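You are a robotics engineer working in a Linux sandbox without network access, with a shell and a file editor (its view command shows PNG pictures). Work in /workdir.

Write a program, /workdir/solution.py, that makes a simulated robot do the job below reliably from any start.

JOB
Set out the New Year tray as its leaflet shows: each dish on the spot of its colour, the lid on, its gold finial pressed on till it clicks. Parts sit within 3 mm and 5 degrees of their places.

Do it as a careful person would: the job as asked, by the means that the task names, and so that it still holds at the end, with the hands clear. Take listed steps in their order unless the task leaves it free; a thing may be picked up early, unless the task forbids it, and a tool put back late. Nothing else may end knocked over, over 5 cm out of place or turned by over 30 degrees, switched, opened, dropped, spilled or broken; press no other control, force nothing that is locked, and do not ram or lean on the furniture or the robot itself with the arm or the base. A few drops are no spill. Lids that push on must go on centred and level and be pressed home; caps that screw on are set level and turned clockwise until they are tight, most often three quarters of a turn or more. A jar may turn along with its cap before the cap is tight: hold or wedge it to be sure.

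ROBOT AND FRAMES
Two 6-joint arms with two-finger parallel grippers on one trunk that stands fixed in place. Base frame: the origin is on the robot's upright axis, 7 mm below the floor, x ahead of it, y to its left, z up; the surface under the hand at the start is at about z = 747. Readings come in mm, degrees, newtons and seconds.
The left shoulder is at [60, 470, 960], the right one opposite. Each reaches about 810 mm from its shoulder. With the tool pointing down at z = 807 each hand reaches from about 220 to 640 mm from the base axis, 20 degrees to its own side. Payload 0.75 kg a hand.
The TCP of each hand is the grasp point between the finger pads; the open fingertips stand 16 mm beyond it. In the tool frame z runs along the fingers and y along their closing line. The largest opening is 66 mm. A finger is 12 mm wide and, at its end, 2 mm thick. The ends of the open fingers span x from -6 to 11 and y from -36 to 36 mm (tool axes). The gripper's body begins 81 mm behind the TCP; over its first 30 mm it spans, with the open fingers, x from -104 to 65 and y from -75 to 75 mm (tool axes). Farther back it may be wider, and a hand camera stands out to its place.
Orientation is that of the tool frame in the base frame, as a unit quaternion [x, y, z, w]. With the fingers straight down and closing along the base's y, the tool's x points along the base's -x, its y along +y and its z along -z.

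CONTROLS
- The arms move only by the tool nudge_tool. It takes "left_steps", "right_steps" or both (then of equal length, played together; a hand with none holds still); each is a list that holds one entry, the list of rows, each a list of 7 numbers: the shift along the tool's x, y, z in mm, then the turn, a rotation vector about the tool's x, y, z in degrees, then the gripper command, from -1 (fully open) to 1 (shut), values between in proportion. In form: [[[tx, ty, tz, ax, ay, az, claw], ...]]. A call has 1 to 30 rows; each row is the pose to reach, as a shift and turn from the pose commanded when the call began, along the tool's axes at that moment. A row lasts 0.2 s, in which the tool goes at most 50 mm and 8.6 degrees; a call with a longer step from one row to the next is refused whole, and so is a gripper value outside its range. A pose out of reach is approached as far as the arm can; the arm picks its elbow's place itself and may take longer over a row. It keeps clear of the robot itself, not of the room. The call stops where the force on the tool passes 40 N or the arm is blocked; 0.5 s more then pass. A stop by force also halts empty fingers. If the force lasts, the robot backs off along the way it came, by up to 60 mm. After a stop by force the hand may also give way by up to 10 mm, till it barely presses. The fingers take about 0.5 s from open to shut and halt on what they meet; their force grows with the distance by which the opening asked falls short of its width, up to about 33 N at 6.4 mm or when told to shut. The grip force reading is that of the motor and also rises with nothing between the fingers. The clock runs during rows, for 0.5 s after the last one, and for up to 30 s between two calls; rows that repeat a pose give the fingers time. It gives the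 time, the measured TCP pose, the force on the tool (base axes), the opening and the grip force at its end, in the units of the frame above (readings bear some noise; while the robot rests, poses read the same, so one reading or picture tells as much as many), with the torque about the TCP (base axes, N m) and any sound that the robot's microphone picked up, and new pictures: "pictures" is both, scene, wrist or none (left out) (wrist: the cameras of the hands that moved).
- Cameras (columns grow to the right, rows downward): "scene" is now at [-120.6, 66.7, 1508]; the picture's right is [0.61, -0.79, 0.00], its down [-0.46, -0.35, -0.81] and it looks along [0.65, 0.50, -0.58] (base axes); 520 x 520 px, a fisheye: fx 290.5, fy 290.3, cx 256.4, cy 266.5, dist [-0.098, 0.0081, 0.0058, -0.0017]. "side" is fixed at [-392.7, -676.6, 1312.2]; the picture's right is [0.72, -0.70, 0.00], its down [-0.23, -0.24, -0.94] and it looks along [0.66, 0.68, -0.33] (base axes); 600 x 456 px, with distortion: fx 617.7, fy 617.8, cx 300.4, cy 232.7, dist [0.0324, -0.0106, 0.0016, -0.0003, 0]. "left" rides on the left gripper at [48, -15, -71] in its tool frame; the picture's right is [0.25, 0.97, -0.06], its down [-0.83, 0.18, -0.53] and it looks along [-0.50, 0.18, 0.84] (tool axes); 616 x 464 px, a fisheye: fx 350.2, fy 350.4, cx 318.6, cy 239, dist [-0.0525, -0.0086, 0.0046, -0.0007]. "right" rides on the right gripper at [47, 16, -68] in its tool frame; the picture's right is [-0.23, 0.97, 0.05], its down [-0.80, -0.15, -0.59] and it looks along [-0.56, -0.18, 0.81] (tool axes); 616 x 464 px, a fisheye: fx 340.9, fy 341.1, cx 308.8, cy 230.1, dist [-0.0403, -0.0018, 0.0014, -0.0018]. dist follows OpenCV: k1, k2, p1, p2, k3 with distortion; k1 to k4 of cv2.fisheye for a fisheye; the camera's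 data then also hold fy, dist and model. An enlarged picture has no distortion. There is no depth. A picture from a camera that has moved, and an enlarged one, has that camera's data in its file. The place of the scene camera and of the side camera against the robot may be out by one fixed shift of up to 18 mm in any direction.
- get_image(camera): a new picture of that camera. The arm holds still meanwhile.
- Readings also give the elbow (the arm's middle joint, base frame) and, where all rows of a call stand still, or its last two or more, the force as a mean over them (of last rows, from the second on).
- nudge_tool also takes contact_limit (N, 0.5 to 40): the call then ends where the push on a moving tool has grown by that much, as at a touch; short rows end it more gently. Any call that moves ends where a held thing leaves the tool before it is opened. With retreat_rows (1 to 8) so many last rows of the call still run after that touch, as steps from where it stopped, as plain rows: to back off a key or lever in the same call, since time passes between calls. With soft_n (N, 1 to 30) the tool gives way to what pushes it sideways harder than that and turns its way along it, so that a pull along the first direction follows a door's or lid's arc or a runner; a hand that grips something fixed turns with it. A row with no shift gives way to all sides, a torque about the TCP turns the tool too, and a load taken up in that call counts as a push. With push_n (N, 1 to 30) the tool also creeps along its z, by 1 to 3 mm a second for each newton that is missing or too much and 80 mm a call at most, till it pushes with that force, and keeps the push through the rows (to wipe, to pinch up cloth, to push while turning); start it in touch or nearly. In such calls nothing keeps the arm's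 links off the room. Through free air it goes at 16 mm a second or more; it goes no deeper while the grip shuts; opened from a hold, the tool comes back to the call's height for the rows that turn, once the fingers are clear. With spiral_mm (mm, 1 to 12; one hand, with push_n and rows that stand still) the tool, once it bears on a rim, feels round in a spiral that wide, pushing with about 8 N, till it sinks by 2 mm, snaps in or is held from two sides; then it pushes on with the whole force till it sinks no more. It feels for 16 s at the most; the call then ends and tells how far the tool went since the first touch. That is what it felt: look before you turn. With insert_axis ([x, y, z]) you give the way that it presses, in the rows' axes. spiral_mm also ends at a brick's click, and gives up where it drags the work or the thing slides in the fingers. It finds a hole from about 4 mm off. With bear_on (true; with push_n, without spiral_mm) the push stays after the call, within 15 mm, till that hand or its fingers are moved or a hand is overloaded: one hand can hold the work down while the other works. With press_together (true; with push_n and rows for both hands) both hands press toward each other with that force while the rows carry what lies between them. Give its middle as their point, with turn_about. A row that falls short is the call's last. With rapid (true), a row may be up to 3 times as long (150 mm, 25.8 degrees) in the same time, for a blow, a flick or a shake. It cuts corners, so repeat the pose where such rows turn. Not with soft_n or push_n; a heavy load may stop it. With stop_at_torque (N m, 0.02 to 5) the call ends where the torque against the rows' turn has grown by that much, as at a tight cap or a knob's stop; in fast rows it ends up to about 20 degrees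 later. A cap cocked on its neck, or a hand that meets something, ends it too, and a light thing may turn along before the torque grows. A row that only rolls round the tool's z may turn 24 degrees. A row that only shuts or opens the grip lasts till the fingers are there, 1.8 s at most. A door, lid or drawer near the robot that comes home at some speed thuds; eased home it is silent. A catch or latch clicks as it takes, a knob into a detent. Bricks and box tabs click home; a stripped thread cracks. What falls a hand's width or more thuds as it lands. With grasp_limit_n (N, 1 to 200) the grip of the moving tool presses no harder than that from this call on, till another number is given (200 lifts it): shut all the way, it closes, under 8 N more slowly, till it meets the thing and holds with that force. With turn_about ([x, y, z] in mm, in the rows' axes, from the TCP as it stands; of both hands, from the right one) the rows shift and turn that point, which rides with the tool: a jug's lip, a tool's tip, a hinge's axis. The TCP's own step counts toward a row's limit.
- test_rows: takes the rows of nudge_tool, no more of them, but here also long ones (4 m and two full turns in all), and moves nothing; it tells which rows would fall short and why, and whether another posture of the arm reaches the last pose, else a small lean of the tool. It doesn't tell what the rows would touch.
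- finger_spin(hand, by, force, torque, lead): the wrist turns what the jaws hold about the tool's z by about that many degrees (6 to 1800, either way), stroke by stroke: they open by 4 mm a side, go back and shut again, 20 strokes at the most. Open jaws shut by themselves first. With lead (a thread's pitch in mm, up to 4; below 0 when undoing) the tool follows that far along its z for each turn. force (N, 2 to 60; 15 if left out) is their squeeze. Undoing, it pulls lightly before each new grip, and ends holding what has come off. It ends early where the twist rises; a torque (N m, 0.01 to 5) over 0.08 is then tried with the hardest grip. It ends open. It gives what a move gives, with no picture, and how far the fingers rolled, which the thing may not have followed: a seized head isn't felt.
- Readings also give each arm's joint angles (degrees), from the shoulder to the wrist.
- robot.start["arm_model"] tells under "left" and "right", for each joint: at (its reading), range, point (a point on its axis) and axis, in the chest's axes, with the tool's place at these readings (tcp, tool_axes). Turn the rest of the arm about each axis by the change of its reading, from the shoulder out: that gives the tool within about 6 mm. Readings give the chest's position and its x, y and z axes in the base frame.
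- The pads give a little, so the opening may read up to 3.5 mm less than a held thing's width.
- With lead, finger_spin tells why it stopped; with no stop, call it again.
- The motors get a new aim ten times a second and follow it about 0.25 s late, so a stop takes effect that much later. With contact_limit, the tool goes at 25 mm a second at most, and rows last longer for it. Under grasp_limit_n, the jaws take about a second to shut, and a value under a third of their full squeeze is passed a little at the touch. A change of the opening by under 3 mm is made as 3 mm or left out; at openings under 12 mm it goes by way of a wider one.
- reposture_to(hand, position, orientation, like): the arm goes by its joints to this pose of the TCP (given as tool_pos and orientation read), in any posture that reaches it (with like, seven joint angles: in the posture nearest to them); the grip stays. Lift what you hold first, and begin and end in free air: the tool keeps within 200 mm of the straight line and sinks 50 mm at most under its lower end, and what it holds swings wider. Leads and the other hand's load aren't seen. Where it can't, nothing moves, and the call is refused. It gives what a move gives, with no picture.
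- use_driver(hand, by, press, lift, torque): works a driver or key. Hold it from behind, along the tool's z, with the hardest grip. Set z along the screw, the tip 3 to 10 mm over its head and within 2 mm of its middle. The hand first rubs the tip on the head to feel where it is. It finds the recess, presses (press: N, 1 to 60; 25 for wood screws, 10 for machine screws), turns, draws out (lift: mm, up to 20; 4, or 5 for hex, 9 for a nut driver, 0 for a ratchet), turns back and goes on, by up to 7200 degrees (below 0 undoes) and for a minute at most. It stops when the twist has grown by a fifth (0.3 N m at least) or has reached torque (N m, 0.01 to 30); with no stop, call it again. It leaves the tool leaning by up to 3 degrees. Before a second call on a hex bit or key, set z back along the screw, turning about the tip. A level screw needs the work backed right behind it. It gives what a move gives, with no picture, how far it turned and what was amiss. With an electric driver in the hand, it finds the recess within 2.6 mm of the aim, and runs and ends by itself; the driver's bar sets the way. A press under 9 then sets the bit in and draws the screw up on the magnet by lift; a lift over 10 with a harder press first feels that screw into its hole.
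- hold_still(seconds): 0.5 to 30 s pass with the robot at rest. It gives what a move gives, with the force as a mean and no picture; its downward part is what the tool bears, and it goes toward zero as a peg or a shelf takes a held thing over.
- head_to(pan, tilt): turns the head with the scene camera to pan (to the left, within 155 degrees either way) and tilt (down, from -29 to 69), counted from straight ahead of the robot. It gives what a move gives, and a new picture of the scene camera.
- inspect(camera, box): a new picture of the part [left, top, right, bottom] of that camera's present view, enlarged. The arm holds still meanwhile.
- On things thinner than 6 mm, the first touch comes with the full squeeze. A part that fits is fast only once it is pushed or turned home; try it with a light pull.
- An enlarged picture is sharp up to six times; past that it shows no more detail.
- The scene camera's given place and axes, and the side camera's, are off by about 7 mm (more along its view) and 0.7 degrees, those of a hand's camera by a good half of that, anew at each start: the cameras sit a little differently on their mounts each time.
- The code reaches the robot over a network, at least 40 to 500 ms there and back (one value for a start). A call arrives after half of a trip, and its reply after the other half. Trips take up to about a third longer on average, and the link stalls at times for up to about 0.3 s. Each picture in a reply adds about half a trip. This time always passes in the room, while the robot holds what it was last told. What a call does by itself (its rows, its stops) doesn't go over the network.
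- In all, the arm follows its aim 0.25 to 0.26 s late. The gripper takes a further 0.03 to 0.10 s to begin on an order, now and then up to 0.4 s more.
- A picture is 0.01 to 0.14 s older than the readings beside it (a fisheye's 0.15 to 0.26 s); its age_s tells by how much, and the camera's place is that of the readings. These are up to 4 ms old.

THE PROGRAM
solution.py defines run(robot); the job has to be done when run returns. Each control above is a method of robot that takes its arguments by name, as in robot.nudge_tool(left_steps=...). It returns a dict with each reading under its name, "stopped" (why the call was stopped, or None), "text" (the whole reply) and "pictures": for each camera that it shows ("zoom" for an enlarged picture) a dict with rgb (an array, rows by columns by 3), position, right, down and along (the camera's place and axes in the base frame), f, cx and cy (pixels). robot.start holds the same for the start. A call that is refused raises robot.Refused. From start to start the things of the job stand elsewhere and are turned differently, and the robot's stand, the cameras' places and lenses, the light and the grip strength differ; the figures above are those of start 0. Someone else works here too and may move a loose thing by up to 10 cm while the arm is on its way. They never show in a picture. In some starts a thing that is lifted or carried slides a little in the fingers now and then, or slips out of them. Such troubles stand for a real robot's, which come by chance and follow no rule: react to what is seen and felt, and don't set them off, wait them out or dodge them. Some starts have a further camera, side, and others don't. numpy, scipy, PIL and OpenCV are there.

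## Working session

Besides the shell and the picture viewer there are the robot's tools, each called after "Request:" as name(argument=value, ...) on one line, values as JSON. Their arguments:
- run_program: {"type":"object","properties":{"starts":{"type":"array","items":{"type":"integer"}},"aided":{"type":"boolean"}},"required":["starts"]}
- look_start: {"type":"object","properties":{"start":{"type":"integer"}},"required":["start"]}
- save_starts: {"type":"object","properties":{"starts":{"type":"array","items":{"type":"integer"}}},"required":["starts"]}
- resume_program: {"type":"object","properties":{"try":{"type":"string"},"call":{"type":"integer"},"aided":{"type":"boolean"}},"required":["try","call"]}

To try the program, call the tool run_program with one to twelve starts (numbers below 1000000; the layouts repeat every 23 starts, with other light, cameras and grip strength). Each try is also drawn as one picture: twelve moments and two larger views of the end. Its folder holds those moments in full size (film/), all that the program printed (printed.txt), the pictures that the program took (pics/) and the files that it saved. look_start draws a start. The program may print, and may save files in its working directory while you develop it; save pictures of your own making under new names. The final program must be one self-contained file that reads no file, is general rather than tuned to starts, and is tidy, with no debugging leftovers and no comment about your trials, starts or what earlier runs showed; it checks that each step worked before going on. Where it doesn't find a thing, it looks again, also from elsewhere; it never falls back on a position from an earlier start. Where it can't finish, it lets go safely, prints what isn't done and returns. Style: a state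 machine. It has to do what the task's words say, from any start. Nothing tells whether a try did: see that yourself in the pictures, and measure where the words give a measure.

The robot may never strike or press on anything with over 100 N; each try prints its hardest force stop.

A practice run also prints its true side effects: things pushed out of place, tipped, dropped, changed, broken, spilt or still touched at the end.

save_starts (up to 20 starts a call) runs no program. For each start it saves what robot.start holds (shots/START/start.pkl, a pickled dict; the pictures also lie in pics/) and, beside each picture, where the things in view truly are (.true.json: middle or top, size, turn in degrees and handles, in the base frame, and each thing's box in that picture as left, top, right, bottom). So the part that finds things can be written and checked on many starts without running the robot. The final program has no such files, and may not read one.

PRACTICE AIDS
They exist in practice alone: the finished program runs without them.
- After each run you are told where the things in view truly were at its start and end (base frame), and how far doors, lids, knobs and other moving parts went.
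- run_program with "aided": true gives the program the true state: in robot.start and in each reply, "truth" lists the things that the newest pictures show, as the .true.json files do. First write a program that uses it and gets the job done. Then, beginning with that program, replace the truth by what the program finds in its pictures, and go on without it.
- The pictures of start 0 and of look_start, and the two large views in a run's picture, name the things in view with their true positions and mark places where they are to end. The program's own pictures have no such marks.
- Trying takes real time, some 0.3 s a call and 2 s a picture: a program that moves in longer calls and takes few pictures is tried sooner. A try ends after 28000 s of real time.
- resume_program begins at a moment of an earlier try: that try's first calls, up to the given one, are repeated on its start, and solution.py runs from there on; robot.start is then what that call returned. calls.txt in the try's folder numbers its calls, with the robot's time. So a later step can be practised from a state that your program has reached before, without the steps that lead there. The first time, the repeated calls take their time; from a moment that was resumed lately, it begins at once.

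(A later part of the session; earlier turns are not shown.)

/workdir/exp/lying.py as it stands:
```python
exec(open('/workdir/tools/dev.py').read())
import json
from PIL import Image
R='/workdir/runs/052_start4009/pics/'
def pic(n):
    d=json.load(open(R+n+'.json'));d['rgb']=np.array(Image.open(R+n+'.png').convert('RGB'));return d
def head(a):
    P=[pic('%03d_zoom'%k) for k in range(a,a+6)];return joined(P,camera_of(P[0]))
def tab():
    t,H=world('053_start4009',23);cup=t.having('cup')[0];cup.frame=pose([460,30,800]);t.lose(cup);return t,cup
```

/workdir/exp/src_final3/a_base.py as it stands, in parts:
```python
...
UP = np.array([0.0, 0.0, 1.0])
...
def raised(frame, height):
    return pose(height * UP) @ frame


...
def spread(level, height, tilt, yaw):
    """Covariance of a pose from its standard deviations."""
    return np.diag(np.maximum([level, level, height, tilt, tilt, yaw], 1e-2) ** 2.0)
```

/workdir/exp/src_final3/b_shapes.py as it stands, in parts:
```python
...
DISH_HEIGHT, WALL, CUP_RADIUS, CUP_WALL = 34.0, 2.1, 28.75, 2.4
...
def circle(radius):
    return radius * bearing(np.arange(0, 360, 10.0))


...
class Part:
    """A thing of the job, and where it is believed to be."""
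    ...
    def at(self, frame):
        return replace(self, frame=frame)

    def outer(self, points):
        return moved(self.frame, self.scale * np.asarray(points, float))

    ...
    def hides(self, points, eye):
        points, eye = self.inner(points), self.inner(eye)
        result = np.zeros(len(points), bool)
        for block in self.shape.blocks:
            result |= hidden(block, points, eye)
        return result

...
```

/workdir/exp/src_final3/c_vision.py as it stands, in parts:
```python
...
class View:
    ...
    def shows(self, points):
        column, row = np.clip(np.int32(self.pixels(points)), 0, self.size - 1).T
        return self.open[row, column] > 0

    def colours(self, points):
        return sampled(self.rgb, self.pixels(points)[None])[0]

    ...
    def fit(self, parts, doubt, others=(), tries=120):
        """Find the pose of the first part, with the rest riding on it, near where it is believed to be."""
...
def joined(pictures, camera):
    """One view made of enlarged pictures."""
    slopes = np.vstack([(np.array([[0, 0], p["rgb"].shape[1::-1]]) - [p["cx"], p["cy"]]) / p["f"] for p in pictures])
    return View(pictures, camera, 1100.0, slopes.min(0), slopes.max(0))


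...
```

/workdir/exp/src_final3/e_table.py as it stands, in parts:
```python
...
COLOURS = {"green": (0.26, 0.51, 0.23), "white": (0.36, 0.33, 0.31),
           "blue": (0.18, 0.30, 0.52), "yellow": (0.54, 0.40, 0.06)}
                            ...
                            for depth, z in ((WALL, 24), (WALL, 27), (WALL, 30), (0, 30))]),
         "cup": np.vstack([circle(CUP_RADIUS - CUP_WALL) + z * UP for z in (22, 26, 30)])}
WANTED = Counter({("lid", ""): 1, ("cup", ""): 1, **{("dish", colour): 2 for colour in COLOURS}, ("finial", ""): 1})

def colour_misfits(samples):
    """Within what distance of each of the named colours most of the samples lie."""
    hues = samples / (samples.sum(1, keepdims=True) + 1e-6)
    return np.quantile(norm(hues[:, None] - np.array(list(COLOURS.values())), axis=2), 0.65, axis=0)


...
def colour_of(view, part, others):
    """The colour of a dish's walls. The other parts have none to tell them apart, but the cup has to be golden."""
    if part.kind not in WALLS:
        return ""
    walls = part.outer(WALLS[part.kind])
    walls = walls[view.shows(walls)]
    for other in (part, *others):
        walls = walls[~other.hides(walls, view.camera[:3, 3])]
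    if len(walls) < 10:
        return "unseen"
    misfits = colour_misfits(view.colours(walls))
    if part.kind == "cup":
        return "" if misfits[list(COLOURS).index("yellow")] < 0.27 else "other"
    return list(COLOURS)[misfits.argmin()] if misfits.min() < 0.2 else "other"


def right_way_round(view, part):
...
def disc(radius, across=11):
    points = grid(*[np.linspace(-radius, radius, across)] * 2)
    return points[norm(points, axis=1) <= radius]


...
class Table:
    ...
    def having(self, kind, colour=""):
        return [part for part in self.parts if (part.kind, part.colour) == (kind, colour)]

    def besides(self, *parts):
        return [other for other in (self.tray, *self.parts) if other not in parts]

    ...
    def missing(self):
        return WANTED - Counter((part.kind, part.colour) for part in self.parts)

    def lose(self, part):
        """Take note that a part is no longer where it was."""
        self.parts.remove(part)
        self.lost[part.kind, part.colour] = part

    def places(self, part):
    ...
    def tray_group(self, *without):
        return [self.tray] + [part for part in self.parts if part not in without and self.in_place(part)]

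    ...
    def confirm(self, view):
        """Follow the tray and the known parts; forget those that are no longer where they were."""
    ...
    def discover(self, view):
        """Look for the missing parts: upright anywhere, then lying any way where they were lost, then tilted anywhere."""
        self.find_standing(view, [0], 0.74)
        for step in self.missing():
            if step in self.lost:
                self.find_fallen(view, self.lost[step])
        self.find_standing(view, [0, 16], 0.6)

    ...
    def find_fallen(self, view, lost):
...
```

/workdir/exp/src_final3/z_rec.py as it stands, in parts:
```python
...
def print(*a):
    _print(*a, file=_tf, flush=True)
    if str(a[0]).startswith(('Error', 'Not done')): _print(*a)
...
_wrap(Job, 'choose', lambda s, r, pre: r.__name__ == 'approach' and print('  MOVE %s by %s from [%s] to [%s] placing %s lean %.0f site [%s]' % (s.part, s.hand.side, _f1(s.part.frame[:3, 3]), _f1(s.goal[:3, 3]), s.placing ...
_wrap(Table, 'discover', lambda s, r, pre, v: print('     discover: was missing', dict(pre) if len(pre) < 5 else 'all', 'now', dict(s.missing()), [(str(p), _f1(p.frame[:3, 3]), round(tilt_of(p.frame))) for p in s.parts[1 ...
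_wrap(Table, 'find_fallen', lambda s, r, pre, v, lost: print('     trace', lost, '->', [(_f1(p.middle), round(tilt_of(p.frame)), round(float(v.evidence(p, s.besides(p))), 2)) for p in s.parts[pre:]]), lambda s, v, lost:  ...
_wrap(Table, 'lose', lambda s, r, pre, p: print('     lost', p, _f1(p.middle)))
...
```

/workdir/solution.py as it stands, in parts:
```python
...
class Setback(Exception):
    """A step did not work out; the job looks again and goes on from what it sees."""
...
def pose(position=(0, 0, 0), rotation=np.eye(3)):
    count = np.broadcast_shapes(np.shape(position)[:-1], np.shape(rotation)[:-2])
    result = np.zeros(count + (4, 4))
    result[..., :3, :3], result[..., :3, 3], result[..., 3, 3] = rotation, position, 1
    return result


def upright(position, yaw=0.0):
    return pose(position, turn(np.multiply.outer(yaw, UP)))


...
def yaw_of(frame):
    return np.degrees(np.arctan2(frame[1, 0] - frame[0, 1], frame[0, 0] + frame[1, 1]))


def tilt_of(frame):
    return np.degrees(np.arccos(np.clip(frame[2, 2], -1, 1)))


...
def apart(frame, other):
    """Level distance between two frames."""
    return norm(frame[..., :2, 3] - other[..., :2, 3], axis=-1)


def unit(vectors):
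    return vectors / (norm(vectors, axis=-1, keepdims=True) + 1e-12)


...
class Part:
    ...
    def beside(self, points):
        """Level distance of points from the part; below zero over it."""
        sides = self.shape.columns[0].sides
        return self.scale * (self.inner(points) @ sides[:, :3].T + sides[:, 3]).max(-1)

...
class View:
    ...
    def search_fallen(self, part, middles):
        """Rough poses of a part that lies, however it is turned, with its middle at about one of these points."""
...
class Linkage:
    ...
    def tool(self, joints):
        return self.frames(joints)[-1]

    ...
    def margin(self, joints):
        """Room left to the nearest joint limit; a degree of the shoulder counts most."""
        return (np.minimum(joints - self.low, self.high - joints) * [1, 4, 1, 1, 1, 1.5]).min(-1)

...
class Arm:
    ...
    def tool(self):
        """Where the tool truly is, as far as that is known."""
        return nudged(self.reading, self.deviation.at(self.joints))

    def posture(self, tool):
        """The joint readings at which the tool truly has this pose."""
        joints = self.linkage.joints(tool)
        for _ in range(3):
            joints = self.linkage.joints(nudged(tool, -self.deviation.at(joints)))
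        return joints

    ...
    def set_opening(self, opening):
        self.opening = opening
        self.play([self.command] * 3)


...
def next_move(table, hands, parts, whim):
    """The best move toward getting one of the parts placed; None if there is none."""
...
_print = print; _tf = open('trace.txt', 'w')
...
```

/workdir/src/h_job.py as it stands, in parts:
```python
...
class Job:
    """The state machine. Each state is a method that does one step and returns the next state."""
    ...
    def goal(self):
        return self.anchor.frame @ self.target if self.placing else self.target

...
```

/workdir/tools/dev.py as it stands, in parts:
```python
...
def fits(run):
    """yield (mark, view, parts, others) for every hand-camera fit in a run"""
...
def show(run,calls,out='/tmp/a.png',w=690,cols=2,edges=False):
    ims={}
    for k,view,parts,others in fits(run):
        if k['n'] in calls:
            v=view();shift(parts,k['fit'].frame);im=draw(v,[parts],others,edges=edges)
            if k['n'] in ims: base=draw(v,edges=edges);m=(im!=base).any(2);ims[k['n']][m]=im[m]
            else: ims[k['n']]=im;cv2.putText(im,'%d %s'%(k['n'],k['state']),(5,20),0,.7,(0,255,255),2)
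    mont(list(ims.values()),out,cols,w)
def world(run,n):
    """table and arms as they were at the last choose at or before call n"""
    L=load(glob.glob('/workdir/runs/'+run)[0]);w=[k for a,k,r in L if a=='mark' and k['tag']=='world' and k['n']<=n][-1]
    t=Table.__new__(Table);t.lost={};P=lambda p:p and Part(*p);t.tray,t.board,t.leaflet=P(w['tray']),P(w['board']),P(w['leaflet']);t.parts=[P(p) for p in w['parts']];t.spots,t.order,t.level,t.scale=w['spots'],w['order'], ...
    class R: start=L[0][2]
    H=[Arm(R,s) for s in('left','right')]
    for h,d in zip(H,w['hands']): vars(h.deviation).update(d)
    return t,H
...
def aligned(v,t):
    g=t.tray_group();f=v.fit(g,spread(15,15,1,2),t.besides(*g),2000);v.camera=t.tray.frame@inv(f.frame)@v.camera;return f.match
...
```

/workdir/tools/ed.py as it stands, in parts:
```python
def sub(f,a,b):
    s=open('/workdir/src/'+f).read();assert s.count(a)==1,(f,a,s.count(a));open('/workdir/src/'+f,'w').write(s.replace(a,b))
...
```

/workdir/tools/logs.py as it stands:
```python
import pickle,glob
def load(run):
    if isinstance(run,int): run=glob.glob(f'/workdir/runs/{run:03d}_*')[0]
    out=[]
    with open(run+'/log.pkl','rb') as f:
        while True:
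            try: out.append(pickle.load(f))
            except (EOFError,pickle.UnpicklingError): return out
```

```bash
cd /workdir && export OMP_NUM_THREADS=1 OPENBLAS_NUM_THREADS=1; cat > /tmp/t.py <<'E'
exec(open('/workdir/tools/dev.py').read())
W=np.vstack([circle(CUP_RADIUS-d)+z*UP for d,z in ((CUP_WALL,22),(CUP_WALL,26),(CUP_WALL,30),(0,30))])
def hues(v,p,others):
    w=p.outer(W);w=w[v.shows(w)]
    for o in (p,*others): w=w[~o.hides(w,v.camera[:3,3])]
    if len(w)<10: return None
    s=v.colours(w);h=s/(s.sum(1,keepdims=True)+1e-6)
    return colour_misfits(s)[3],np.median(h[:,:2].min(1)-h[:,2]),len(w)
A={'hand':[],'head':[],'ph':[],'phhead':[]}
for d in sorted(glob.glob('/workdir/runs/0*/log.pkl'))[int(sys.argv[1])::2]:
    L=load(d[:-8]);m=0;P=[];last=None;c=0
    for k,view,parts,others in fits(L):
        if parts[0].kind=='cup' and k['fit'].match>.65 and len(parts)==1 and k['state'] in('approach','grasp','release','verify'):
            r=hues(view(),parts[0].at(k['fit'].frame),others);A['hand']+=[r] if r else []
        if parts[0].kind=='tray' and k['state']=='prepare' and k['fit'].match>.6 and m<2:
            m+=1;r=hues(view(),Part('cup',raised(k['fit'].frame,8),parts[0].scale),[]);A['ph']+=[r] if r else []
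    for a,k,r in L[1:]:
        if a=='inspect': P.append(r['pictures']['zoom'])
        if a=='mark' and k['tag']=='overview': last=P[-6:],k['camera']
        if a=='mark' and k['tag']=='world' and last and c<3:
            v=joined(*last);last=None;c+=1;tray=Part(*k['tray']);parts=[Part(*p) for p in k['parts']]
            f=v.fit([tray],spread(3,1,.3,2),parts);v.camera=tray.frame@inv(f.frame)@v.camera
            for p in parts:
                if p.kind=='cup': r=hues(v,p,[o for o in (tray,*parts) if o is not p]);A['head']+=[r] if r else []
            if c==1: A['phhead'].append(hues(v,Part('cup',raised(tray.frame,8),tray.scale),[]))
    del L
for k,a in A.items(): print(k,len(a));print(np.quantile(a,[0,.02,.1,.5,.9,.98,1],axis=0).T)
E
python /tmp/t.py 0 > /tmp/o0 & python /tmp/t.py 1 > /tmp/o1; wait; paste /tmp/o0 /tmp/o1
```

```text
hand 130	hand 113
[[  0.05   0.06   0.07   0.09   0.13   0.16   0.16]	[[  0.04   0.04   0.06   0.09   0.11   0.14   0.16]
 [  0.2    0.21   0.23   0.28   0.33   0.37   0.38]	 [  0.22   0.23   0.24   0.28   0.32   0.35   0.37]
 [ 41.    60.    72.9   90.   112.   120.   121.  ]]	 [ 42.    45.    59.2   89.   113.8  118.   120.  ]]
head 48	head 43
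[[ 0.06  0.07  0.07  0.11  0.16  0.17  0.17]	[[ 0.07  0.08  0.08  0.11  0.14  0.15  0.15]
 [ 0.23  0.23  0.25  0.3   0.35  0.36  0.36]	 [ 0.24  0.24  0.25  0.3   0.33  0.34  0.34]
 [82.   82.   82.   85.   87.   89.12 91.  ]]	 [80.   80.   82.   85.   86.   89.32 91.  ]]
ph 40	ph 40
[[  0.23   0.23   0.25   0.27   0.29   0.29   0.29]	[[  0.23   0.23   0.24   0.27   0.28   0.29   0.29]
 [ -0.01  -0.01  -0.     0.01   0.04   0.05   0.06]	 [ -0.01  -0.01  -0.     0.02   0.05   0.07   0.07]
 [ 98.    98.   100.   103.   112.2  115.88 119.  ]]	 [ 89.    92.9  100.   104.   114.1  122.   122.  ]]
phhead 20	phhead 20
[[ 0.25  0.26  0.27  0.31  0.35  0.36  0.36]	[[ 0.25  0.26  0.28  0.31  0.35  0.36  0.36]
 [-0.04 -0.03 -0.02  0.03  0.07  0.09  0.1 ]	 [-0.03 -0.03 -0.01  0.03  0.06  0.07  0.07]
 [80.   80.   80.   84.   85.   85.   85.  ]]	 [81.   81.38 82.   83.   85.   85.   85.  ]]
```

```bash
cd /workdir && grep -n "lost" src/[a-y]_*.py | grep -v "^src/e_table.py:2[1-3]" ; sed -n 1,45p src/a_base.py; grep -n "spanning" src/h_job.py
```

```text
src/e_table.py:86:        self.parts, self.lost = [], {}
src/e_table.py:131:        self.lost[part.kind, part.colour] = part
src/e_table.py:250:    def find_fallen(self, view, lost):
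src/e_table.py:251:        others, twins = self.besides(), self.having(lost.kind, lost.colour)
src/e_table.py:255:            return 0 if known or colour_of(view, part, hiding) != lost.colour else view.evidence(part, hiding)
src/e_table.py:257:        frames = view.search_fallen(lost, np.r_[lost.frame[:2, 3], self.level + 35] + np.pad(disc(95, 39), ((0, 0), (0, 1))))
src/e_table.py:258:        found = [self.measure(view, self.rested(view, lost.at(frame), others, False), spread(3, 5, 3, 3), 60)[1]
src/e_table.py:259:                 for frame in likeliest(frames, [evidence(lost.at(frame)) for frame in frames], 6)]
src/e_table.py:261:        if best and evidence(best, others) > (0.66 if lost.kind == "finial" else 0.58):
src/h_job.py:95:            last_places = [np.r_[table.lost[step].frame[:2, 3], table.level] for step in table.missing() if step in table.lost]
"""Set out the New Year tray: the cup, the eight dishes, the lid and its finial.

The head camera surveys the board; the hand cameras guide each grip and each placing by
fitting the outlines of the parts. The job itself is a state machine (class Job, at the end).
Lengths are in mm, angles in degrees, and a pose is a 4 x 4 matrix.
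"""
from collections import Counter, namedtuple
from contextlib import suppress
from copy import copy
from dataclasses import dataclass, field, replace
from functools import cached_property
from itertools import product

import cv2
import numpy as np
from numpy.linalg import inv, norm, solve
from scipy.ndimage import map_coordinates
from scipy.optimize import linear_sum_assignment
from scipy.spatial import ConvexHull, QhullError
from scipy.spatial.transform import Rotation


class Setback(Exception):
    """A step did not work out; the job looks again and goes on from what it sees."""


class Impasse(Exception):
    """The job cannot be finished."""


# ---------------------------------------------------------------- geometry

UP = np.array([0.0, 0.0, 1.0])


def turn(vectors):
    """Rotation matrices of rotation vectors."""
    vectors = np.radians(np.asarray(vectors, float))
    if vectors.ndim == 1:
        return cv2.Rodrigues(vectors)[0]
    return Rotation.from_rotvec(vectors).as_matrix()


def turn_vector(matrix):
    return Rotation.from_matrix(matrix[:3, :3]).as_rotvec(degrees=True)
28:        self.holding = self.spanning = self.placing = self.returning = False
248:        self.spanning = True
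447:        each = -FINGER_AT_RIM if self.spanning else HANDLING[self.part.kind].release
448:        self.holding = self.spanning = False
464:        if self.holding or self.spanning:
```

```bash
cd /workdir && export OMP_NUM_THREADS=1 OPENBLAS_NUM_THREADS=1; python - <<'E'
exec(open('tools/ed.py').read())
sub('e_table.py','''         "cup": np.vstack([circle(CUP_RADIUS - CUP_WALL) + z * UP for z in (22, 26, 30)])}''',
'''         "cup": np.vstack([circle(CUP_RADIUS - depth) + z * UP
                           for depth, z in ((CUP_WALL, 22), (CUP_WALL, 26), (CUP_WALL, 30), (0, 30))])}''')
sub('e_table.py','''def colour_misfits(samples):
    """Within what distance of each of the named colours most of the samples lie."""
    hues = samples / (samples.sum(1, keepdims=True) + 1e-6)
    return np.quantile(norm(hues[:, None] - np.array(list(COLOURS.values())), axis=2), 0.65, axis=0)
''','''def hues_of(samples):
    return samples / (samples.sum(1, keepdims=True) + 1e-6)


def colour_misfits(samples):
    """Within what distance of each of the named colours most of the samples lie."""
    return np.quantile(norm(hues_of(samples)[:, None] - np.array(list(COLOURS.values())), axis=2), 0.65, axis=0)
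''')
sub('e_table.py','''    misfits = colour_misfits(view.colours(walls))
    if part.kind == "cup":
        return "" if misfits[list(COLOURS).index("yellow")] < 0.27 else "other"
''','''    if part.kind == "cup":
        red, green, blue = hues_of(view.colours(walls)).T
        return "" if np.median(np.minimum(red, green) - blue) > 0.13 else "other"
    misfits = colour_misfits(view.colours(walls))
''')
sub('e_table.py','''        """Take note that a part is no longer where it was."""
        self.parts.remove(part)
        self.lost[part.kind, part.colour] = part
''','''        """Take note that a part is no longer where it was. That sighting may have been false, so earlier ones are kept too."""
        self.parts.remove(part)
        earlier = [old for old in self.lost.get((part.kind, part.colour), []) if apart(old.frame, part.frame) > 40]
        self.lost[part.kind, part.colour] = [part, *earlier[:2]]
''')
sub('e_table.py','''    def find_fallen(self, view, lost):
        others, twins = self.besides(), self.having(lost.kind, lost.colour)
''','''    def find_fallen(self, view, sightings):
        lost, around = sightings[0], np.pad(disc(95, 39), ((0, 0), (0, 1)))
        others, twins = self.besides(), self.having(lost.kind, lost.colour)
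''')
sub('e_table.py','''        frames = view.search_fallen(lost, np.r_[lost.frame[:2, 3], self.level + 35] + np.pad(disc(95, 39), ((0, 0), (0, 1))))
''','''        frames = [frame for part in sightings for frame in view.search_fallen(part, around + [*part.frame[:2, 3], self.level + 35])]
''')
sub('h_job.py','''[np.r_[table.lost[step].frame[:2, 3], table.level] for step in table.missing() if step in table.lost]''',
'''[np.r_[part.frame[:2, 3], table.level] for step in table.missing() for part in table.lost.get(step, [])]''')
E
cat > /tmp/t.py <<'E'
exec(open('/workdir/exp/lying.py').read())
for a in (50,57,64):
    t,cup=tab();v=head(a);aligned(v,t);t.confirm(v);t.discover(v);c=t.having('cup');print(a,[(p.middle,round(tilt_of(p.frame))) for p in c])
_,H=world('053_start4009',70)
for w in range(3):
    m=next_move(t,H,c,w);print(m and (m.cost,m.hand.side,str(m.part),m.tipping,180-tilt_of(m.grip),180-tilt_of(m.part.frame@m.grip),m.place[:3,3]))
E
python /tmp/t.py
cat > tools/inject4.py <<'E'

# ======== dev: let parts go over a neighbour's edge, to practise the recovery
_rng = None; _dropped = Counter()
_carry = Job.carry
def carry(self):
    global _rng
    _rng = _rng or np.random.default_rng(int(10 * self.robot.start['left_tool_pos'][0]) + SEED)
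    hand, part = self.hand, self.part
    if not self.placing or self.returning or _dropped[part.kind] >= DROPS.get(part.kind, 0): return _carry(self)
    part.frame = hand.tool @ inv(self.grip); others = self.table.besides(part); a, b = part.frame[:3, 3], self.goal[:3, 3]
    _home.setdefault(part.kind, a.copy())
    for _ in range(3000):
        p = _home[part.kind] + _rng.uniform(0.1, 1) * (b - _home[part.kind]) + _rng.normal(size=3) * [25, 25, 0]; p[2] = self.table.level
        F = upright(p, yaw_of(part.frame) + _rng.uniform(-30, 30))
        if 0 < min(o.beside(p) for o in others) < 22 and apart(F, part.frame) > 60 and hand.linkage.margin(hand.posture(raised(F, 45) @ self.grip)) > 12: break
    else: return _carry(self)
    follow = hand.follow; self.placing, self.target = False, pose(12 * unit((p - a) * [1, 1, 0])) @ F
    def cut(path, free=True):
        P = np.array([(hand.linkage.tool(j) @ inv(self.grip))[:2, 3] for j in path]); left = norm(P - P[-1], axis=1)
        if left[0] < 45: return follow(path, free)
        _dropped[part.kind] += 1
        k = max(int((left > 24).sum()), 2); follow(path[:k], free)
        hand.opening = hand.gap + 8; follow(path[k:], free); hand.set_opening(0); self.setbacks = 0
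        raise Setback('INJECTED drop of the %s' % self.part)
    hand.follow = cut
    try: return _carry(self)
    finally: del hand.follow
Job.carry = carry; _home = {}
_ch = Job.choose
def choose(self):
    if len(self.table.tray_group()) > STOP and all(_dropped[k] >= 1 for k in DROPS): _print('reached', dict(_dropped)); return None
    return _ch(self)
Job.choose = choose
E
./build.sh; echo "SEED, DROPS, STOP = 1, {'cup': 4}, 1" >> solution.py; cat tools/inject4.py >> solution.py
```

```text
50 [(array([472.79,  55.51, 789.37]), 50)]
57 [(array([472.91,  55.48, 789.36]), 50)]
64 [(array([472.8 ,  55.44, 789.36]), 50)]
2227 solution.pyTraceback (most recent call last):
  File "/tmp/t.py", line 6, in <module>
    m=next_move(t,H,c,w);print(m and (m.cost,m.hand.side,str(m.part),m.tipping,180-tilt_of(m.grip),180-tilt_of(m.part.frame@m.grip),m.place[:3,3]))
  File "/workdir/src/g_plan.py", line 214, in next_move
    move = cheapest(planner.direct() for planner in planners)
  File "/workdir/src/g_plan.py", line 208, in cheapest
    return min(filter(None, moves), key=lambda move: move.cost, default=None)
  File "/workdir/src/g_plan.py", line 214, in <genexpr>
    move = cheapest(planner.direct() for planner in planners)
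                    ~~~~~~~~~~~~~~^^
  File "/workdir/src/g_plan.py", line 153, in direct
    return cheapest(self.legs([self.part.frame], self.goals())[0])
                    ~~~~~~~~~^^^^^^^^^^^^^^^^^^^^^^^^^^^^^^^^^
  File "/workdir/src/g_plan.py", line 142, in legs
    costs = self.costs + self.view_costs(hand)
                         ~~~~~~~~~~~~~~~^^^^^^
  File "/workdir/src/g_plan.py", line 134, in view_costs
    eyes = unit((self.grips @ hand.mount)[:, :3, 3] - self.part.height * UP)
                              ^^^^^^^^^^
AttributeError: 'Arm' object has no attribute 'mount'
```

```bash
cd /workdir && export OMP_NUM_THREADS=1 OPENBLAS_NUM_THREADS=1; sed -i "s/H=\[Arm(R,s)/H=[Hand(R,s)/" tools/dev.py; python /tmp/t.py | tail -3
```

```text
(np.float64(9.65338488431544), 'right', 'cup', False, np.float64(35.99999999999997), np.float64(31.25205900549983), array([370. , 160. , 754.9]))
(np.float64(9.973466247016098), 'right', 'cup', False, np.float64(35.99999999999997), np.float64(31.25205900549983), array([370. , 160. , 754.9]))
(np.float64(10.542972611479035), 'right', 'cup', False, np.float64(35.99999999999997), np.float64(31.25205900549983), array([370. , 160. , 754.9]))
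```

Request:
run_program(starts=[4009,4013,4002,4003,4006,4010], aided=true)

```text
start 4009: the program ran to its end; ended at 490 s after 227 calls; force stops 0; side effects: none; picture: runs/054_start4009/film.png
truly, at the start (base frame, mm): new year tray middle [485.0, 277.0, 771.0], turned -82.0 degrees; candy cup middle [440.0, -21.0, 777.0], turned -36.0 degrees; peanut roll dish middle [435.0, 83.0, 777.0], turned 85.0 degrees; roast peanut dish middle [331.0, -2.0, 777.0], turned -49.0 degrees; sesame ball dish middle [574.0, 94.0, 777.0], turned -54.0 degrees; green pea dish middle [465.0, -97.0, 777.0], turned 77.0 degrees; peanut roll dish middle [547.0, -119.0, 777.0], turned 12.0 degrees; roast peanut dish middle [345.0, -106.0, 777.0], turned 96.0 degrees; sesame ball dish middle [550.0, -32.0, 777.0], turned 125.0 degrees; green pea dish middle [299.0, 78.0, 777.0], turned 1.0 degrees; window lid middle [499.0, 516.0, 789.0], turned -111.0 degrees; lid finial middle [340.0, 342.0, 775.0], turned 175.0 degrees; new year tray board middle [463.0, 235.0, 754.0], turned -92.0 degrees; new year tray leaflet middle [762.0, 264.0, 880.0], turned -88.0 degrees
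truly, at the end (base frame, mm): new year tray middle [486.0, 277.0, 771.0], turned -82.0 degrees; candy cup middle [486.0, 276.0, 786.0], turned 6.0 degrees; peanut roll dish middle [414.0, 82.0, 777.0], turned 52.0 degrees; roast peanut dish middle [331.0, -2.0, 777.0], turned -49.0 degrees; sesame ball dish middle [574.0, 94.0, 777.0], turned -54.0 degrees; green pea dish middle [465.0, -97.0, 777.0], turned 77.0 degrees; peanut roll dish middle [547.0, -119.0, 777.0], turned 12.0 degrees; roast peanut dish middle [345.0, -106.0, 777.0], turned 96.0 degrees; sesame ball dish middle [550.0, -32.0, 777.0], turned 125.0 degrees; green pea dish middle [299.0, 78.0, 777.0], turned 1.0 degrees; window lid middle [499.0, 516.0, 789.0], turned -111.0 degrees; lid finial middle [340.0, 342.0, 775.0], turned 175.0 degrees; new year tray board middle [463.0, 235.0, 754.0], turned -92.0 degrees; new year tray leaflet middle [762.0, 264.0, 880.0], turned -88.0 degrees
reached {'cup': 4}

start 4013: the program ran to its end; ended at 259 s after 154 calls; force stops 0; side effects: none; picture: runs/054_start4013/film.png
truly, at the start (base frame, mm): new year tray middle [467.0, 202.0, 768.0], turned -73.0 degrees; candy cup middle [432.0, -43.0, 774.0], turned 17.0 degrees; peanut roll dish middle [568.0, 21.0, 774.0], turned 115.0 degrees; roast peanut dish middle [537.0, -98.0, 774.0], turned -136.0 degrees; sesame ball dish middle [443.0, -188.0, 774.0], turned 128.0 degrees; green pea dish middle [333.0, 9.0, 774.0], turned -82.0 degrees; peanut roll dish middle [370.0, -208.0, 774.0], turned 3.0 degrees; roast peanut dish middle [577.0, -207.0, 774.0], turned 126.0 degrees; sesame ball dish middle [291.0, 95.0, 774.0], turned 155.0 degrees; green pea dish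 middle [332.0, -79.0, 774.0], turned -67.0 degrees; window lid middle [454.0, 496.0, 786.0], turned -120.0 degrees; lid finial middle [294.0, 319.0, 772.0], turned 96.0 degrees; new year tray board middle [448.0, 166.0, 751.0], turned -89.0 degrees; new year tray leaflet middle [734.0, 171.0, 878.0], turned -93.0 degrees
truly, at the end (base frame, mm): new year tray middle [467.0, 202.0, 768.0], turned -73.0 degrees; candy cup middle [467.0, 203.0, 783.0], turned 55.0 degrees; peanut roll dish middle [568.0, 21.0, 774.0], turned 115.0 degrees; roast peanut dish middle [537.0, -98.0, 774.0], turned -136.0 degrees; sesame ball dish middle [443.0, -188.0, 774.0], turned 128.0 degrees; green pea dish middle [333.0, 9.0, 774.0], turned -82.0 degrees; peanut roll dish middle [370.0, -208.0, 774.0], turned 3.0 degrees; roast peanut dish middle [577.0, -207.0, 774.0], turned 126.0 degrees; sesame ball dish middle [291.0, 95.0, 774.0], turned 155.0 degrees; green pea dish middle [332.0, -79.0, 774.0], turned -67.0 degrees; window lid middle [454.0, 496.0, 786.0], turned -120.0 degrees; lid finial middle [294.0, 319.0, 772.0], turned 96.0 degrees; new year tray board middle [448.0, 166.0, 751.0], turned -89.0 degrees; new year tray leaflet middle [734.0, 171.0, 878.0], turned -93.0 degrees
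reached {'cup': 4}

start 4002: the program ran to its end; ended at 401 s after 192 calls; force stops 0; side effects: none; picture: runs/054_start4002/film.png
truly, at the start (base frame, mm): new year tray middle [467.0, 334.0, 771.0], turned -75.0 degrees; candy cup middle [489.0, 45.0, 777.0], turned -113.0 degrees; peanut roll dish middle [563.0, 41.0, 777.0], turned 85.0 degrees; roast peanut dish middle [383.0, -67.0, 777.0], turned 148.0 degrees; sesame ball dish middle [634.0, -42.0, 777.0], turned 157.0 degrees; green pea dish middle [487.0, -76.0, 777.0], turned -132.0 degrees; peanut roll dish middle [570.0, 169.0, 777.0], turned -151.0 degrees; roast peanut dish middle [369.0, 130.0, 777.0], turned 4.0 degrees; sesame ball dish middle [472.0, 140.0, 777.0], turned -40.0 degrees; green pea dish middle [386.0, 26.0, 777.0], turned -107.0 degrees; window lid middle [409.0, 628.0, 789.0], turned 156.0 degrees; lid finial middle [299.0, 355.0, 774.0], turned 112.0 degrees; new year tray board middle [451.0, 288.0, 753.0], turned -84.0 degrees; new year tray leaflet middle [742.0, 406.0, 880.0], turned -81.0 degrees
truly, at the end (base frame, mm): new year tray middle [501.0, 378.0, 771.0], turned -75.0 degrees; candy cup middle [502.0, 378.0, 785.0], turned 12.0 degrees; peanut roll dish middle [563.0, 41.0, 777.0], turned 85.0 degrees; roast peanut dish middle [383.0, -67.0, 777.0], turned 148.0 degrees; sesame ball dish middle [634.0, -42.0, 777.0], turned 157.0 degrees; green pea dish middle [487.0, -76.0, 777.0], turned -132.0 degrees; peanut roll dish middle [580.0, 166.0, 777.0], turned -159.0 degrees; roast peanut dish middle [361.0, 131.0, 777.0], turned 0.0 degrees; sesame ball dish middle [475.0, 141.0, 777.0], turned -38.0 degrees; green pea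 dish middle [386.0, 26.0, 777.0], turned -107.0 degrees; window lid middle [409.0, 628.0, 789.0], turned 156.0 degrees; lid finial middle [300.0, 355.0, 774.0], turned 112.0 degrees; new year tray board middle [451.0, 288.0, 753.0], turned -84.0 degrees; new year tray leaflet middle [742.0, 406.0, 880.0], turned -81.0 degrees
reached {'cup': 4}

start 4003: the program ran to its end; ended at 350 s after 182 calls; force stops 0; side effects: none; picture: runs/054_start4003/film.png
truly, at the start (base frame, mm): new year tray middle [471.0, 164.0, 767.0], turned -80.0 degrees; candy cup middle [450.0, -99.0, 773.0], turned 152.0 degrees; peanut roll dish middle [342.0, -16.0, 773.0], turned 72.0 degrees; roast peanut dish middle [549.0, -117.0, 773.0], turned 134.0 degrees; sesame ball dish middle [415.0, -222.0, 773.0], turned 146.0 degrees; green pea dish middle [473.0, -24.0, 773.0], turned 31.0 degrees; peanut roll dish middle [562.0, -25.0, 773.0], turned 39.0 degrees; roast peanut dish middle [310.0, -221.0, 773.0], turned 2.0 degrees; sesame ball dish middle [563.0, -209.0, 773.0], turned -79.0 degrees; green pea dish middle [346.0, -96.0, 773.0], turned -4.0 degrees; window lid middle [478.0, 417.0, 785.0], turned -164.0 degrees; lid finial middle [307.0, 365.0, 771.0], turned -75.0 degrees; new year tray board middle [464.0, 151.0, 750.0], turned -92.0 degrees
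truly, at the end (base frame, mm): new year tray middle [471.0, 165.0, 767.0], turned -80.0 degrees; candy cup middle [471.0, 164.0, 782.0], turned -173.0 degrees; peanut roll dish middle [342.0, -16.0, 773.0], turned 72.0 degrees; roast peanut dish middle [549.0, -117.0, 773.0], turned 134.0 degrees; sesame ball dish middle [415.0, -222.0, 773.0], turned 146.0 degrees; green pea dish middle [473.0, -24.0, 773.0], turned 31.0 degrees; peanut roll dish middle [562.0, -25.0, 773.0], turned 39.0 degrees; roast peanut dish middle [310.0, -221.0, 773.0], turned 2.0 degrees; sesame ball dish middle [563.0, -209.0, 773.0], turned -79.0 degrees; green pea dish middle [346.0, -96.0, 773.0], turned -4.0 degrees; window lid middle [478.0, 417.0, 785.0], turned -164.0 degrees; lid finial middle [307.0, 365.0, 771.0], turned -75.0 degrees; new year tray board middle [464.0, 151.0, 750.0], turned -92.0 degrees; new year tray leaflet middle [782.0, 214.0, 877.0], turned -87.0 degrees
reached {'cup': 4}

start 4006: the program ran to its end; ended at 308 s after 179 calls; force stops 0; side effects: none; picture: runs/054_start4006/film.png
truly, at the start (base frame, mm): new year tray middle [510.0, 216.0, 765.0], turned -82.0 degrees; candy cup middle [485.0, -68.0, 771.0], turned -168.0 degrees; peanut roll dish middle [571.0, 30.0, 771.0], turned -155.0 degrees; roast peanut dish middle [427.0, -164.0, 771.0], turned 125.0 degrees; sesame ball dish middle [332.0, -131.0, 771.0], turned 165.0 degrees; green pea dish middle [589.0, -67.0, 771.0], turned -105.0 degrees; peanut roll dish middle [382.0, 37.0, 771.0], turned 29.0 degrees; roast peanut dish middle [601.0, -166.0, 771.0], turned -34.0 degrees; sesame ball dish middle [373.0, -57.0, 771.0], turned -44.0 degrees;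 green pea dish middle [465.0, 62.0, 771.0], turned -58.0 degrees; window lid middle [509.0, 485.0, 783.0], turned 169.0 degrees; lid finial middle [354.0, 346.0, 769.0], turned 179.0 degrees; new year tray board middle [479.0, 204.0, 748.0], turned -90.0 degrees
truly, at the end (base frame, mm): new year tray middle [512.0, 215.0, 765.0], turned -82.0 degrees; candy cup middle [511.0, 215.0, 779.0], turned 151.0 degrees; peanut roll dish middle [571.0, 30.0, 771.0], turned -155.0 degrees; roast peanut dish middle [427.0, -164.0, 771.0], turned 125.0 degrees; sesame ball dish middle [332.0, -131.0, 771.0], turned 165.0 degrees; green pea dish middle [589.0, -67.0, 771.0], turned -105.0 degrees; peanut roll dish middle [380.0, 32.0, 771.0], turned 32.0 degrees; roast peanut dish middle [601.0, -166.0, 771.0], turned -34.0 degrees; sesame ball dish middle [373.0, -57.0, 771.0], turned -44.0 degrees; green pea dish middle [469.0, 62.0, 771.0], turned -63.0 degrees; window lid middle [509.0, 485.0, 783.0], turned 169.0 degrees; lid finial middle [354.0, 346.0, 769.0], turned 179.0 degrees; new year tray board middle [479.0, 204.0, 748.0], turned -90.0 degrees; new year tray leaflet middle [795.0, 196.0, 875.0], turned -91.0 degrees
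reached {'cup': 4}

start 4010: the program ran to its end; ended at 295 s after 172 calls; force stops 0; side effects: none; picture: runs/054_start4010/film.png
truly, at the start (base frame, mm): new year tray middle [525.0, 200.0, 755.0], turned -78.0 degrees; candy cup middle [502.0, -85.0, 761.0], turned 65.0 degrees; peanut roll dish middle [617.0, -108.0, 761.0], turned -154.0 degrees; roast peanut dish middle [488.0, 15.0, 761.0], turned -133.0 degrees; sesame ball dish middle [424.0, -181.0, 761.0], turned -109.0 degrees; green pea dish middle [515.0, -173.0, 761.0], turned -64.0 degrees; peanut roll dish middle [409.0, -67.0, 761.0], turned -134.0 degrees; roast peanut dish middle [692.0, -195.0, 758.0], turned -153.0 degrees; sesame ball dish middle [617.0, 1.0, 761.0], turned -141.0 degrees; green pea dish middle [372.0, 169.0, 761.0], turned -133.0 degrees; window lid middle [556.0, 493.0, 773.0], turned 162.0 degrees; lid finial middle [387.0, 399.0, 759.0], turned -69.0 degrees; new year tray board middle [523.0, 171.0, 738.0], turned -93.0 degrees
truly, at the end (base frame, mm): new year tray middle [527.0, 199.0, 755.0], turned -78.0 degrees; candy cup middle [527.0, 199.0, 769.0], turned 69.0 degrees; peanut roll dish middle [617.0, -108.0, 761.0], turned -154.0 degrees; roast peanut dish middle [491.0, 15.0, 761.0], turned -135.0 degrees; sesame ball dish middle [424.0, -181.0, 761.0], turned -109.0 degrees; green pea dish middle [515.0, -173.0, 761.0], turned -64.0 degrees; peanut roll dish middle [409.0, -67.0, 761.0], turned -134.0 degrees; roast peanut dish middle [692.0, -195.0, 758.0], turned -153.0 degrees; sesame ball dish middle [617.0, 1.0, 761.0], turned -141.0 degrees; green pea dish middle [364.0, 178.0, 761.0], turned -148.0 degrees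; window lid middle [556.0, 493.0, 773.0], turned 162.0 degrees; lid finial middle [387.0, 399.0, 759.0], turned -69.0 degrees; new year tray board middle [523.0, 171.0, 738.0], turned -93.0 degrees; new year tray leaflet middle [841.0, 182.0, 865.0], turned -94.0 degrees
reached {'cup': 4}
```

```bash
cd /workdir && for d in runs/054_*; do echo "== $d"; grep -E "^Setback|discover: was missing \{\(|trace |tip_over|MOVE" $d/trace.txt | sed 's/^ *//; s/discover: was missing//; s/site.*//' | cut -c1-120; done
```

```text
== runs/054_start4002
MOVE cup by left from [485.8 33.2 753.8] to [465.6 324.9 762.3] placing True lean 13 
Setback in carry: INJECTED drop of the cup
trace [Part(kind='cup', frame=array([[  0.99,  -0.11,   0.  , 406.04],
 {('cup', ''): 1} now {} [('cup', '441.3 108.8 776.7', 49)]
MOVE cup by left from [441.3 108.8 776.7] to [465.1 324.6 762.3] placing True lean 13 
Setback in carry: INJECTED drop of the cup
trace [Part(kind='cup', frame=array([[ -0.7 ,   0.72,  -0.01, 513.5 ],
 {('cup', ''): 1} now {} [('cup', '494.5 171.3 784.0', 90)]
MOVE cup by left from [494.5 171.3 784.0] to [465.2 324.6 762.3] placing True lean 36 
Setback in carry: INJECTED drop of the cup
trace [Part(kind='cup', frame=array([[ -0.99,   0.13,  -0.  , 417.06],
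 {('cup', ''): 1} now {} [('cup', '398.8 196.1 784.0', 88)]
#89 tip_over
trace [Part(kind='cup', frame=array([[ -0.15,   0.15,   0.98, 400.33],
 {('cup', ''): 1} now {} [('cup', '360.4 203.7 784.0', 89)]
#101 tip_over
trace [Part(kind='cup', frame=array([[ -0.21,   0.11,   0.97, 362.69],
 {('cup', ''): 1} now {} [('cup', '320.4 215.2 784.0', 88)]
MOVE cup by left from [320.4 215.2 784.0] to [499.7 368.7 762.3] placing True lean 46 
Setback in grasp: the cup has been moved
MOVE cup by left from [354.7 207.9 783.1] to [499.7 368.7 762.3] placing True lean 36 
Setback in carry: the left arm stopped: stopped in row 8 (left hand): the held thing left the tool; the commanded pose i
 {('cup', ''): 1} now {} [('cup', '418.3 218.0 753.8', 0)]
== runs/054_start4003
MOVE cup by left from [311.1 69.7 752.2] to [461.5 162.5 760.5] placing True lean 0 
Setback in carry: INJECTED drop of the cup
 {('cup', ''): 1} now {} [('cup', '340.2 85.4 752.2', 0)]
MOVE cup by left from [340.2 85.4 752.2] to [461.1 162.1 760.5] placing True lean 0 
Setback in approach: the cup has been moved
MOVE cup by left from [322.6 61.7 751.5] to [461.1 162.1 760.5] placing True lean 0 
Setback in carry: INJECTED drop of the cup
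trace [Part(kind='cup', frame=array([[  0.99,  -0.12,  -0.01, 368.25],
 {('cup', ''): 1} now {} [('cup', '341.8 95.6 757.4', 7)]
MOVE cup by left from [341.8 95.6 757.4] to [461.1 162.1 760.5] placing True lean 0 
Setback in carry: INJECTED drop of the cup
 {('cup', ''): 1} now {} [('cup', '321.0 61.4 752.2', 0)]
MOVE cup by left from [321.0 61.4 752.2] to [461.2 162.2 760.5] placing True lean 0 
Setback in carry: INJECTED drop of the cup
 {('cup', ''): 1} now {} [('cup', '342.1 76.5 752.2', 0)]
MOVE cup by left from [342.1 76.5 752.2] to [461.2 162.2 760.5] placing True lean 0 
== runs/054_start4006
MOVE cup by left from [331.1 88.5 752.0] to [510.6 219.5 760.2] placing True lean 0 
Setback in carry: INJECTED drop of the cup
trace [Part(kind='cup', frame=array([[  0.78,  -0.63,   0.  , 431.11],
 {('cup', ''): 1} now {} [('cup', '386.5 93.5 774.6', 50)]
MOVE cup by left from [386.5 93.5 774.6] to [510.5 219.5 760.2] placing True lean 13 
Setback in carry: INJECTED drop of the cup
trace [Part(kind='cup', frame=array([[ -0.72,  -0.69,  -0.  , 401.59],
 {('cup', ''): 1} now {} [('cup', '394.0 159.3 760.0', 16)]
MOVE cup by left from [394.0 159.3 760.0] to [510.5 219.5 760.2] placing True lean 0 
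Setback in carry: INJECTED drop of the cup
trace [Part(kind='cup', frame=array([[  1.  ,   0.01,   0.  , 460.55],
 {('cup', ''): 1} now {} [('cup', '429.9 133.8 768.1', 33)]
MOVE cup by left from [430.8 133.4 763.6] to [510.6 219.6 760.2] placing True lean 0 
Setback in carry: INJECTED drop of the cup
 {('cup', ''): 1} now {} [('cup', '400.5 114.1 752.0', 0)]
MOVE cup by left from [400.5 114.1 752.0] to [510.5 219.5 760.2] placing True lean 0 
== runs/054_start4009
MOVE cup by left from [442.8 -19.4 755.1] to [487.5 280.2 763.5] placing True lean 13 
Setback in carry: INJECTED drop of the cup
trace [Part(kind='cup', frame=array([[  1.  ,  -0.07,  -0.01, 427.33],
trace [Part(kind='dish', frame=array([[  0.08,  -1.  ,   0.  , 436.82],
 {('cup', ''): 1, ('dish', 'green'): 1} now {('dish', 'green'): 1} [('cup', '459.8 98.9 755.1', 0)]
trace [Part(kind='dish', frame=array([[  0.08,  -1.  ,   0.  , 436.82],
 {('dish', 'green'): 1} now {('dish', 'green'): 1} []
trace [Part(kind='dish', frame=array([[  0.08,  -1.  ,   0.  , 436.82],
 {('dish', 'green'): 1} now {('dish', 'green'): 1} []
trace [Part(kind='dish', frame=array([[  0.08,  -1.  ,   0.  , 436.82],
 {('dish', 'green'): 1} now {('dish', 'green'): 1} []
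trace [Part(kind='dish', frame=array([[  0.08,  -1.  ,   0.  , 436.82],
 {('dish', 'green'): 1} now {('dish', 'green'): 1} []
trace [Part(kind='dish', frame=array([[  0.08,  -1.  ,   0.  , 436.82],
 {('dish', 'green'): 1} now {('dish', 'green'): 1} []
trace [Part(kind='dish', frame=array([[  0.08,  -1.  ,   0.  , 436.82],
 {('dish', 'green'): 1} now {('dish', 'green'): 1} []
trace [Part(kind='dish', frame=array([[  0.08,  -1.  ,   0.  , 436.82],
 {('dish', 'green'): 1} now {('dish', 'green'): 1} []
trace [Part(kind='dish', frame=array([[  0.08,  -1.  ,   0.  , 436.82],
 {('dish', 'green'): 1} now {('dish', 'green'): 1} []
trace [Part(kind='dish', frame=array([[  0.08,  -1.  ,   0.  , 436.82],
 {('dish', 'green'): 1} now {('dish', 'green'): 1} []
trace [Part(kind='dish', frame=array([[  0.08,  -1.  ,   0.  , 436.82],
 {('dish', 'green'): 1} now {('dish', 'green'): 1} []
MOVE cup by left from [463.2 103.2 755.1] to [490.2 284.1 763.5] placing True lean 0 
Setback in approach: the cup has been moved
trace [Part(kind='dish', frame=array([[  0.08,  -1.  ,   0.  , 436.82],
 {('dish', 'green'): 1} now {} [('green dish', '437.0 85.5 755.1', 0)]
MOVE cup by left from [432.3 92.4 789.3] to [487.4 280.0 763.5] placing True lean 0 
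Setback in carry: INJECTED drop of the cup
trace [Part(kind='cup', frame=array([[  0.69,  -0.73,   0.  , 514.87],
 {('cup', ''): 1} now {} [('cup', '478.1 112.2 781.2', 60)]
MOVE cup by left from [478.1 112.2 781.2] to [487.2 279.9 763.5] placing True lean 13 
Setback in carry: INJECTED drop of the cup
 {('cup', ''): 1} now {} [('cup', '466.6 134.0 755.1', 0)]
MOVE cup by left from [466.6 134.0 755.1] to [487.2 280.0 763.5] placing True lean 0 
Setback in carry: INJECTED drop of the cup
trace [Part(kind='cup', frame=array([[  1.  ,  -0.06,  -0.  , 460.79],
 {('cup', ''): 1, ('dish', 'green'): 1} now {} [('green dish', '416.1 83.7 755.1', 0), ('cup', '429.8 49.1 777.7', 49)]
MOVE cup by left from [440.7 2.5 755.1] to [487.2 280.0 763.5] placing True lean 13 
== runs/054_start4010
MOVE cup by left from [369.9 0.4 744.3] to [515.1 198.9 752.2] placing True lean 0 
Setback in carry: INJECTED drop of the cup
 {('cup', ''): 1} now {} [('cup', '405.6 28.0 744.3', 0)]
MOVE cup by left from [405.6 28.0 744.3] to [515.2 199.1 752.2] placing True lean 0 
Setback in carry: INJECTED drop of the cup
trace [Part(kind='cup', frame=array([[  0.87,  -0.5 ,  -0.01, 384.84],
 {('cup', ''): 1} now {} [('cup', '350.7 121.7 765.4', 47)]
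MOVE cup by left from [350.7 121.7 765.4] to [515.2 199.1 752.2] placing True lean 13 
Setback in carry: INJECTED drop of the cup
 {('cup', ''): 1} now {} [('cup', '406.8 105.1 744.3', 0)]
MOVE cup by left from [406.8 105.1 744.3] to [515.3 199.1 752.2] placing True lean 0 
Setback in carry: INJECTED drop of the cup
 {('cup', ''): 1} now {} [('cup', '411.1 47.6 744.3', 0)]
MOVE cup by left from [411.1 47.6 744.3] to [515.3 199.1 752.2] placing True lean 0 
== runs/054_start4013
MOVE cup by left from [429.7 -42.0 751.8] to [463.9 204.0 759.9] placing True lean 13 
Setback in carry: INJECTED drop of the cup
 {('cup', ''): 1} now {} [('cup', '447.4 59.3 751.8', 0)]
MOVE cup by left from [447.4 59.3 751.8] to [463.7 204.0 759.9] placing True lean 0 
Setback in carry: INJECTED drop of the cup
trace [Part(kind='cup', frame=array([[  0.99,   0.16,   0.  , 411.72],
 {('cup', ''): 1} now {} [('cup', '425.6 88.3 764.4', 26)]
MOVE cup by left from [428.7 86.7 759.5] to [463.7 204.1 759.9] placing True lean 0 
Setback in carry: INJECTED drop of the cup
 {('cup', ''): 1} now {} [('cup', '383.7 24.7 751.8', 0)]
MOVE cup by left from [383.7 24.7 751.8] to [463.7 204.1 759.9] placing True lean 0 
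Setback in carry: INJECTED drop of the cup
 {('cup', ''): 1} now {} [('cup', '416.4 68.2 751.8', 0)]
MOVE cup by left from [416.4 68.2 751.8] to [463.7 204.2 759.9] placing True lean 0 
```

```bash
cd /workdir && export OMP_NUM_THREADS=1; sed -i "s/print('     trace', lost, '->'/print('     trace', lost[0], '->'/" src/z_rec.py; tools/seg.sh 054_start4002 78 135 'array|^ +\[ *-?[0-9]+\.|trace' 130 | head -70; python - <<'E'
exec(open('/workdir/tools/dev.py').read())
L=load('runs/054_start4002');n=0;last={}
for a,k,r in L[1:]:
    if a=='mark': continue
    n+=1
    if 78<n<140:
        for t in r.get('truth') or []:
            if t['name'] in('candy cup','new year tray'):
                s=(t['centre'],t['tilt'],t['yaw'])
                if last.get(t['name'])!=s: print(n,a,t['name'],s);last[t['name']]=s
        if a=='nudge_tool' and norm(r['left_force'])>9: print(n,'F',r['left_force'],r['left_tool_pos'])
show(L,[91,103,118,120,122],'/workdir/exp/m1.png',600)
E
```

```text
#82 recover
lost cup 417.0 146.2 819.4
#82 survey
...,
...,
discover: was missing {('cup', ''): 1} now {} [('cup', '398.8 196.1 784.0', 88)]
#89 choose
#89 tip_over
#91 sight cup ok m0.67 n155 sur [1.9 -0.3 -4.3 0.3 1.5 1.6]
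#94 survey
lost cup 417.8 192.2 781.2
...,
...,
...,
discover: was missing {('cup', ''): 1} now {} [('cup', '360.4 203.7 784.0', 89)]
#101 choose
#101 tip_over
#103 sight cup ok m0.68 n155 sur [3.0 0.3 -8.5 0.2 0.7 -0.4]
#106 survey
lost cup 380.1 200.0 778.1
...,
...,
...,
discover: was missing {('cup', ''): 1} now {} [('cup', '320.4 215.2 784.0', 88)]
#113 choose
MOVE cup by left from [320.4 215.2 784.0] to [499.7 368.7 762.3] placing True lean 46 site [-26.9 -11.3 28.6]
#113 approach
#116 sight cup ok m0.85 n142 sur [0.1 1.4 -1.7 0.5 1.9 0.3]
#116 grasp
#118 settle 2 calls left 0.8 [0.7 -0.3 -1.6 -0.2 0.1 0.1]
#119 sight cup ok m0.63 n210 sur [-1.0 0.4 1.0 -0.0 -0.0 -0.1]
Setback in grasp: the cup has been moved
#119 recover
#119 survey
discover: was missing {} now {} []
#126 choose
MOVE cup by left from [354.7 207.9 783.1] to [499.7 368.7 762.3] placing True lean 36 site [27.3 -10.2 28.1]
#126 approach
#129 sight cup ok m0.76 n223 sur [1.2 -0.4 -0.6 0.2 0.7 -0.4]
#129 grasp
#130 settle 1 calls left 1.1 [0.8 -0.7 0.4 -0.3 -0.0 -0.3]
#131 sight cup ok m0.83 n146 sur [2.7 5.1 0.1 0.1 0.6 -0.8]
#135 settle 4 calls left 1.9 [0.5 -1.7 0.7 -0.4 -0.1 0.0]
79 nudge_tool new year tray ([468.0, 333.0, 771.0], 0, -75.0)
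79 nudge_tool candy cup ([495.0, 181.0, 824.0], 4, -79.0)
80 nudge_tool candy cup ([461.0, 169.0, 825.0], 4, -86.0)
81 nudge_tool candy cup ([420.0, 202.0, 789.0], 90, 77.0)
94 nudge_tool candy cup ([382.0, 210.0, 789.0], 90, 77.0)
105 nudge_tool new year tray ([501.0, 378.0, 771.0], 0, -75.0)
106 nudge_tool candy cup ([343.0, 220.0, 789.0], 90, 75.0)
107 nudge_tool candy cup ([343.0, 221.0, 789.0], 90, 76.0)
130 nudge_tool candy cup ([345.0, 226.0, 789.0], 90, 76.0)
137 nudge_tool candy cup ([345.0, 225.0, 789.0], 90, 78.0)
138 nudge_tool candy cup ([346.0, 223.0, 790.0], 87, 73.0)
139 nudge_tool candy cup ([346.0, 224.0, 798.0], 85, 69.0)
```

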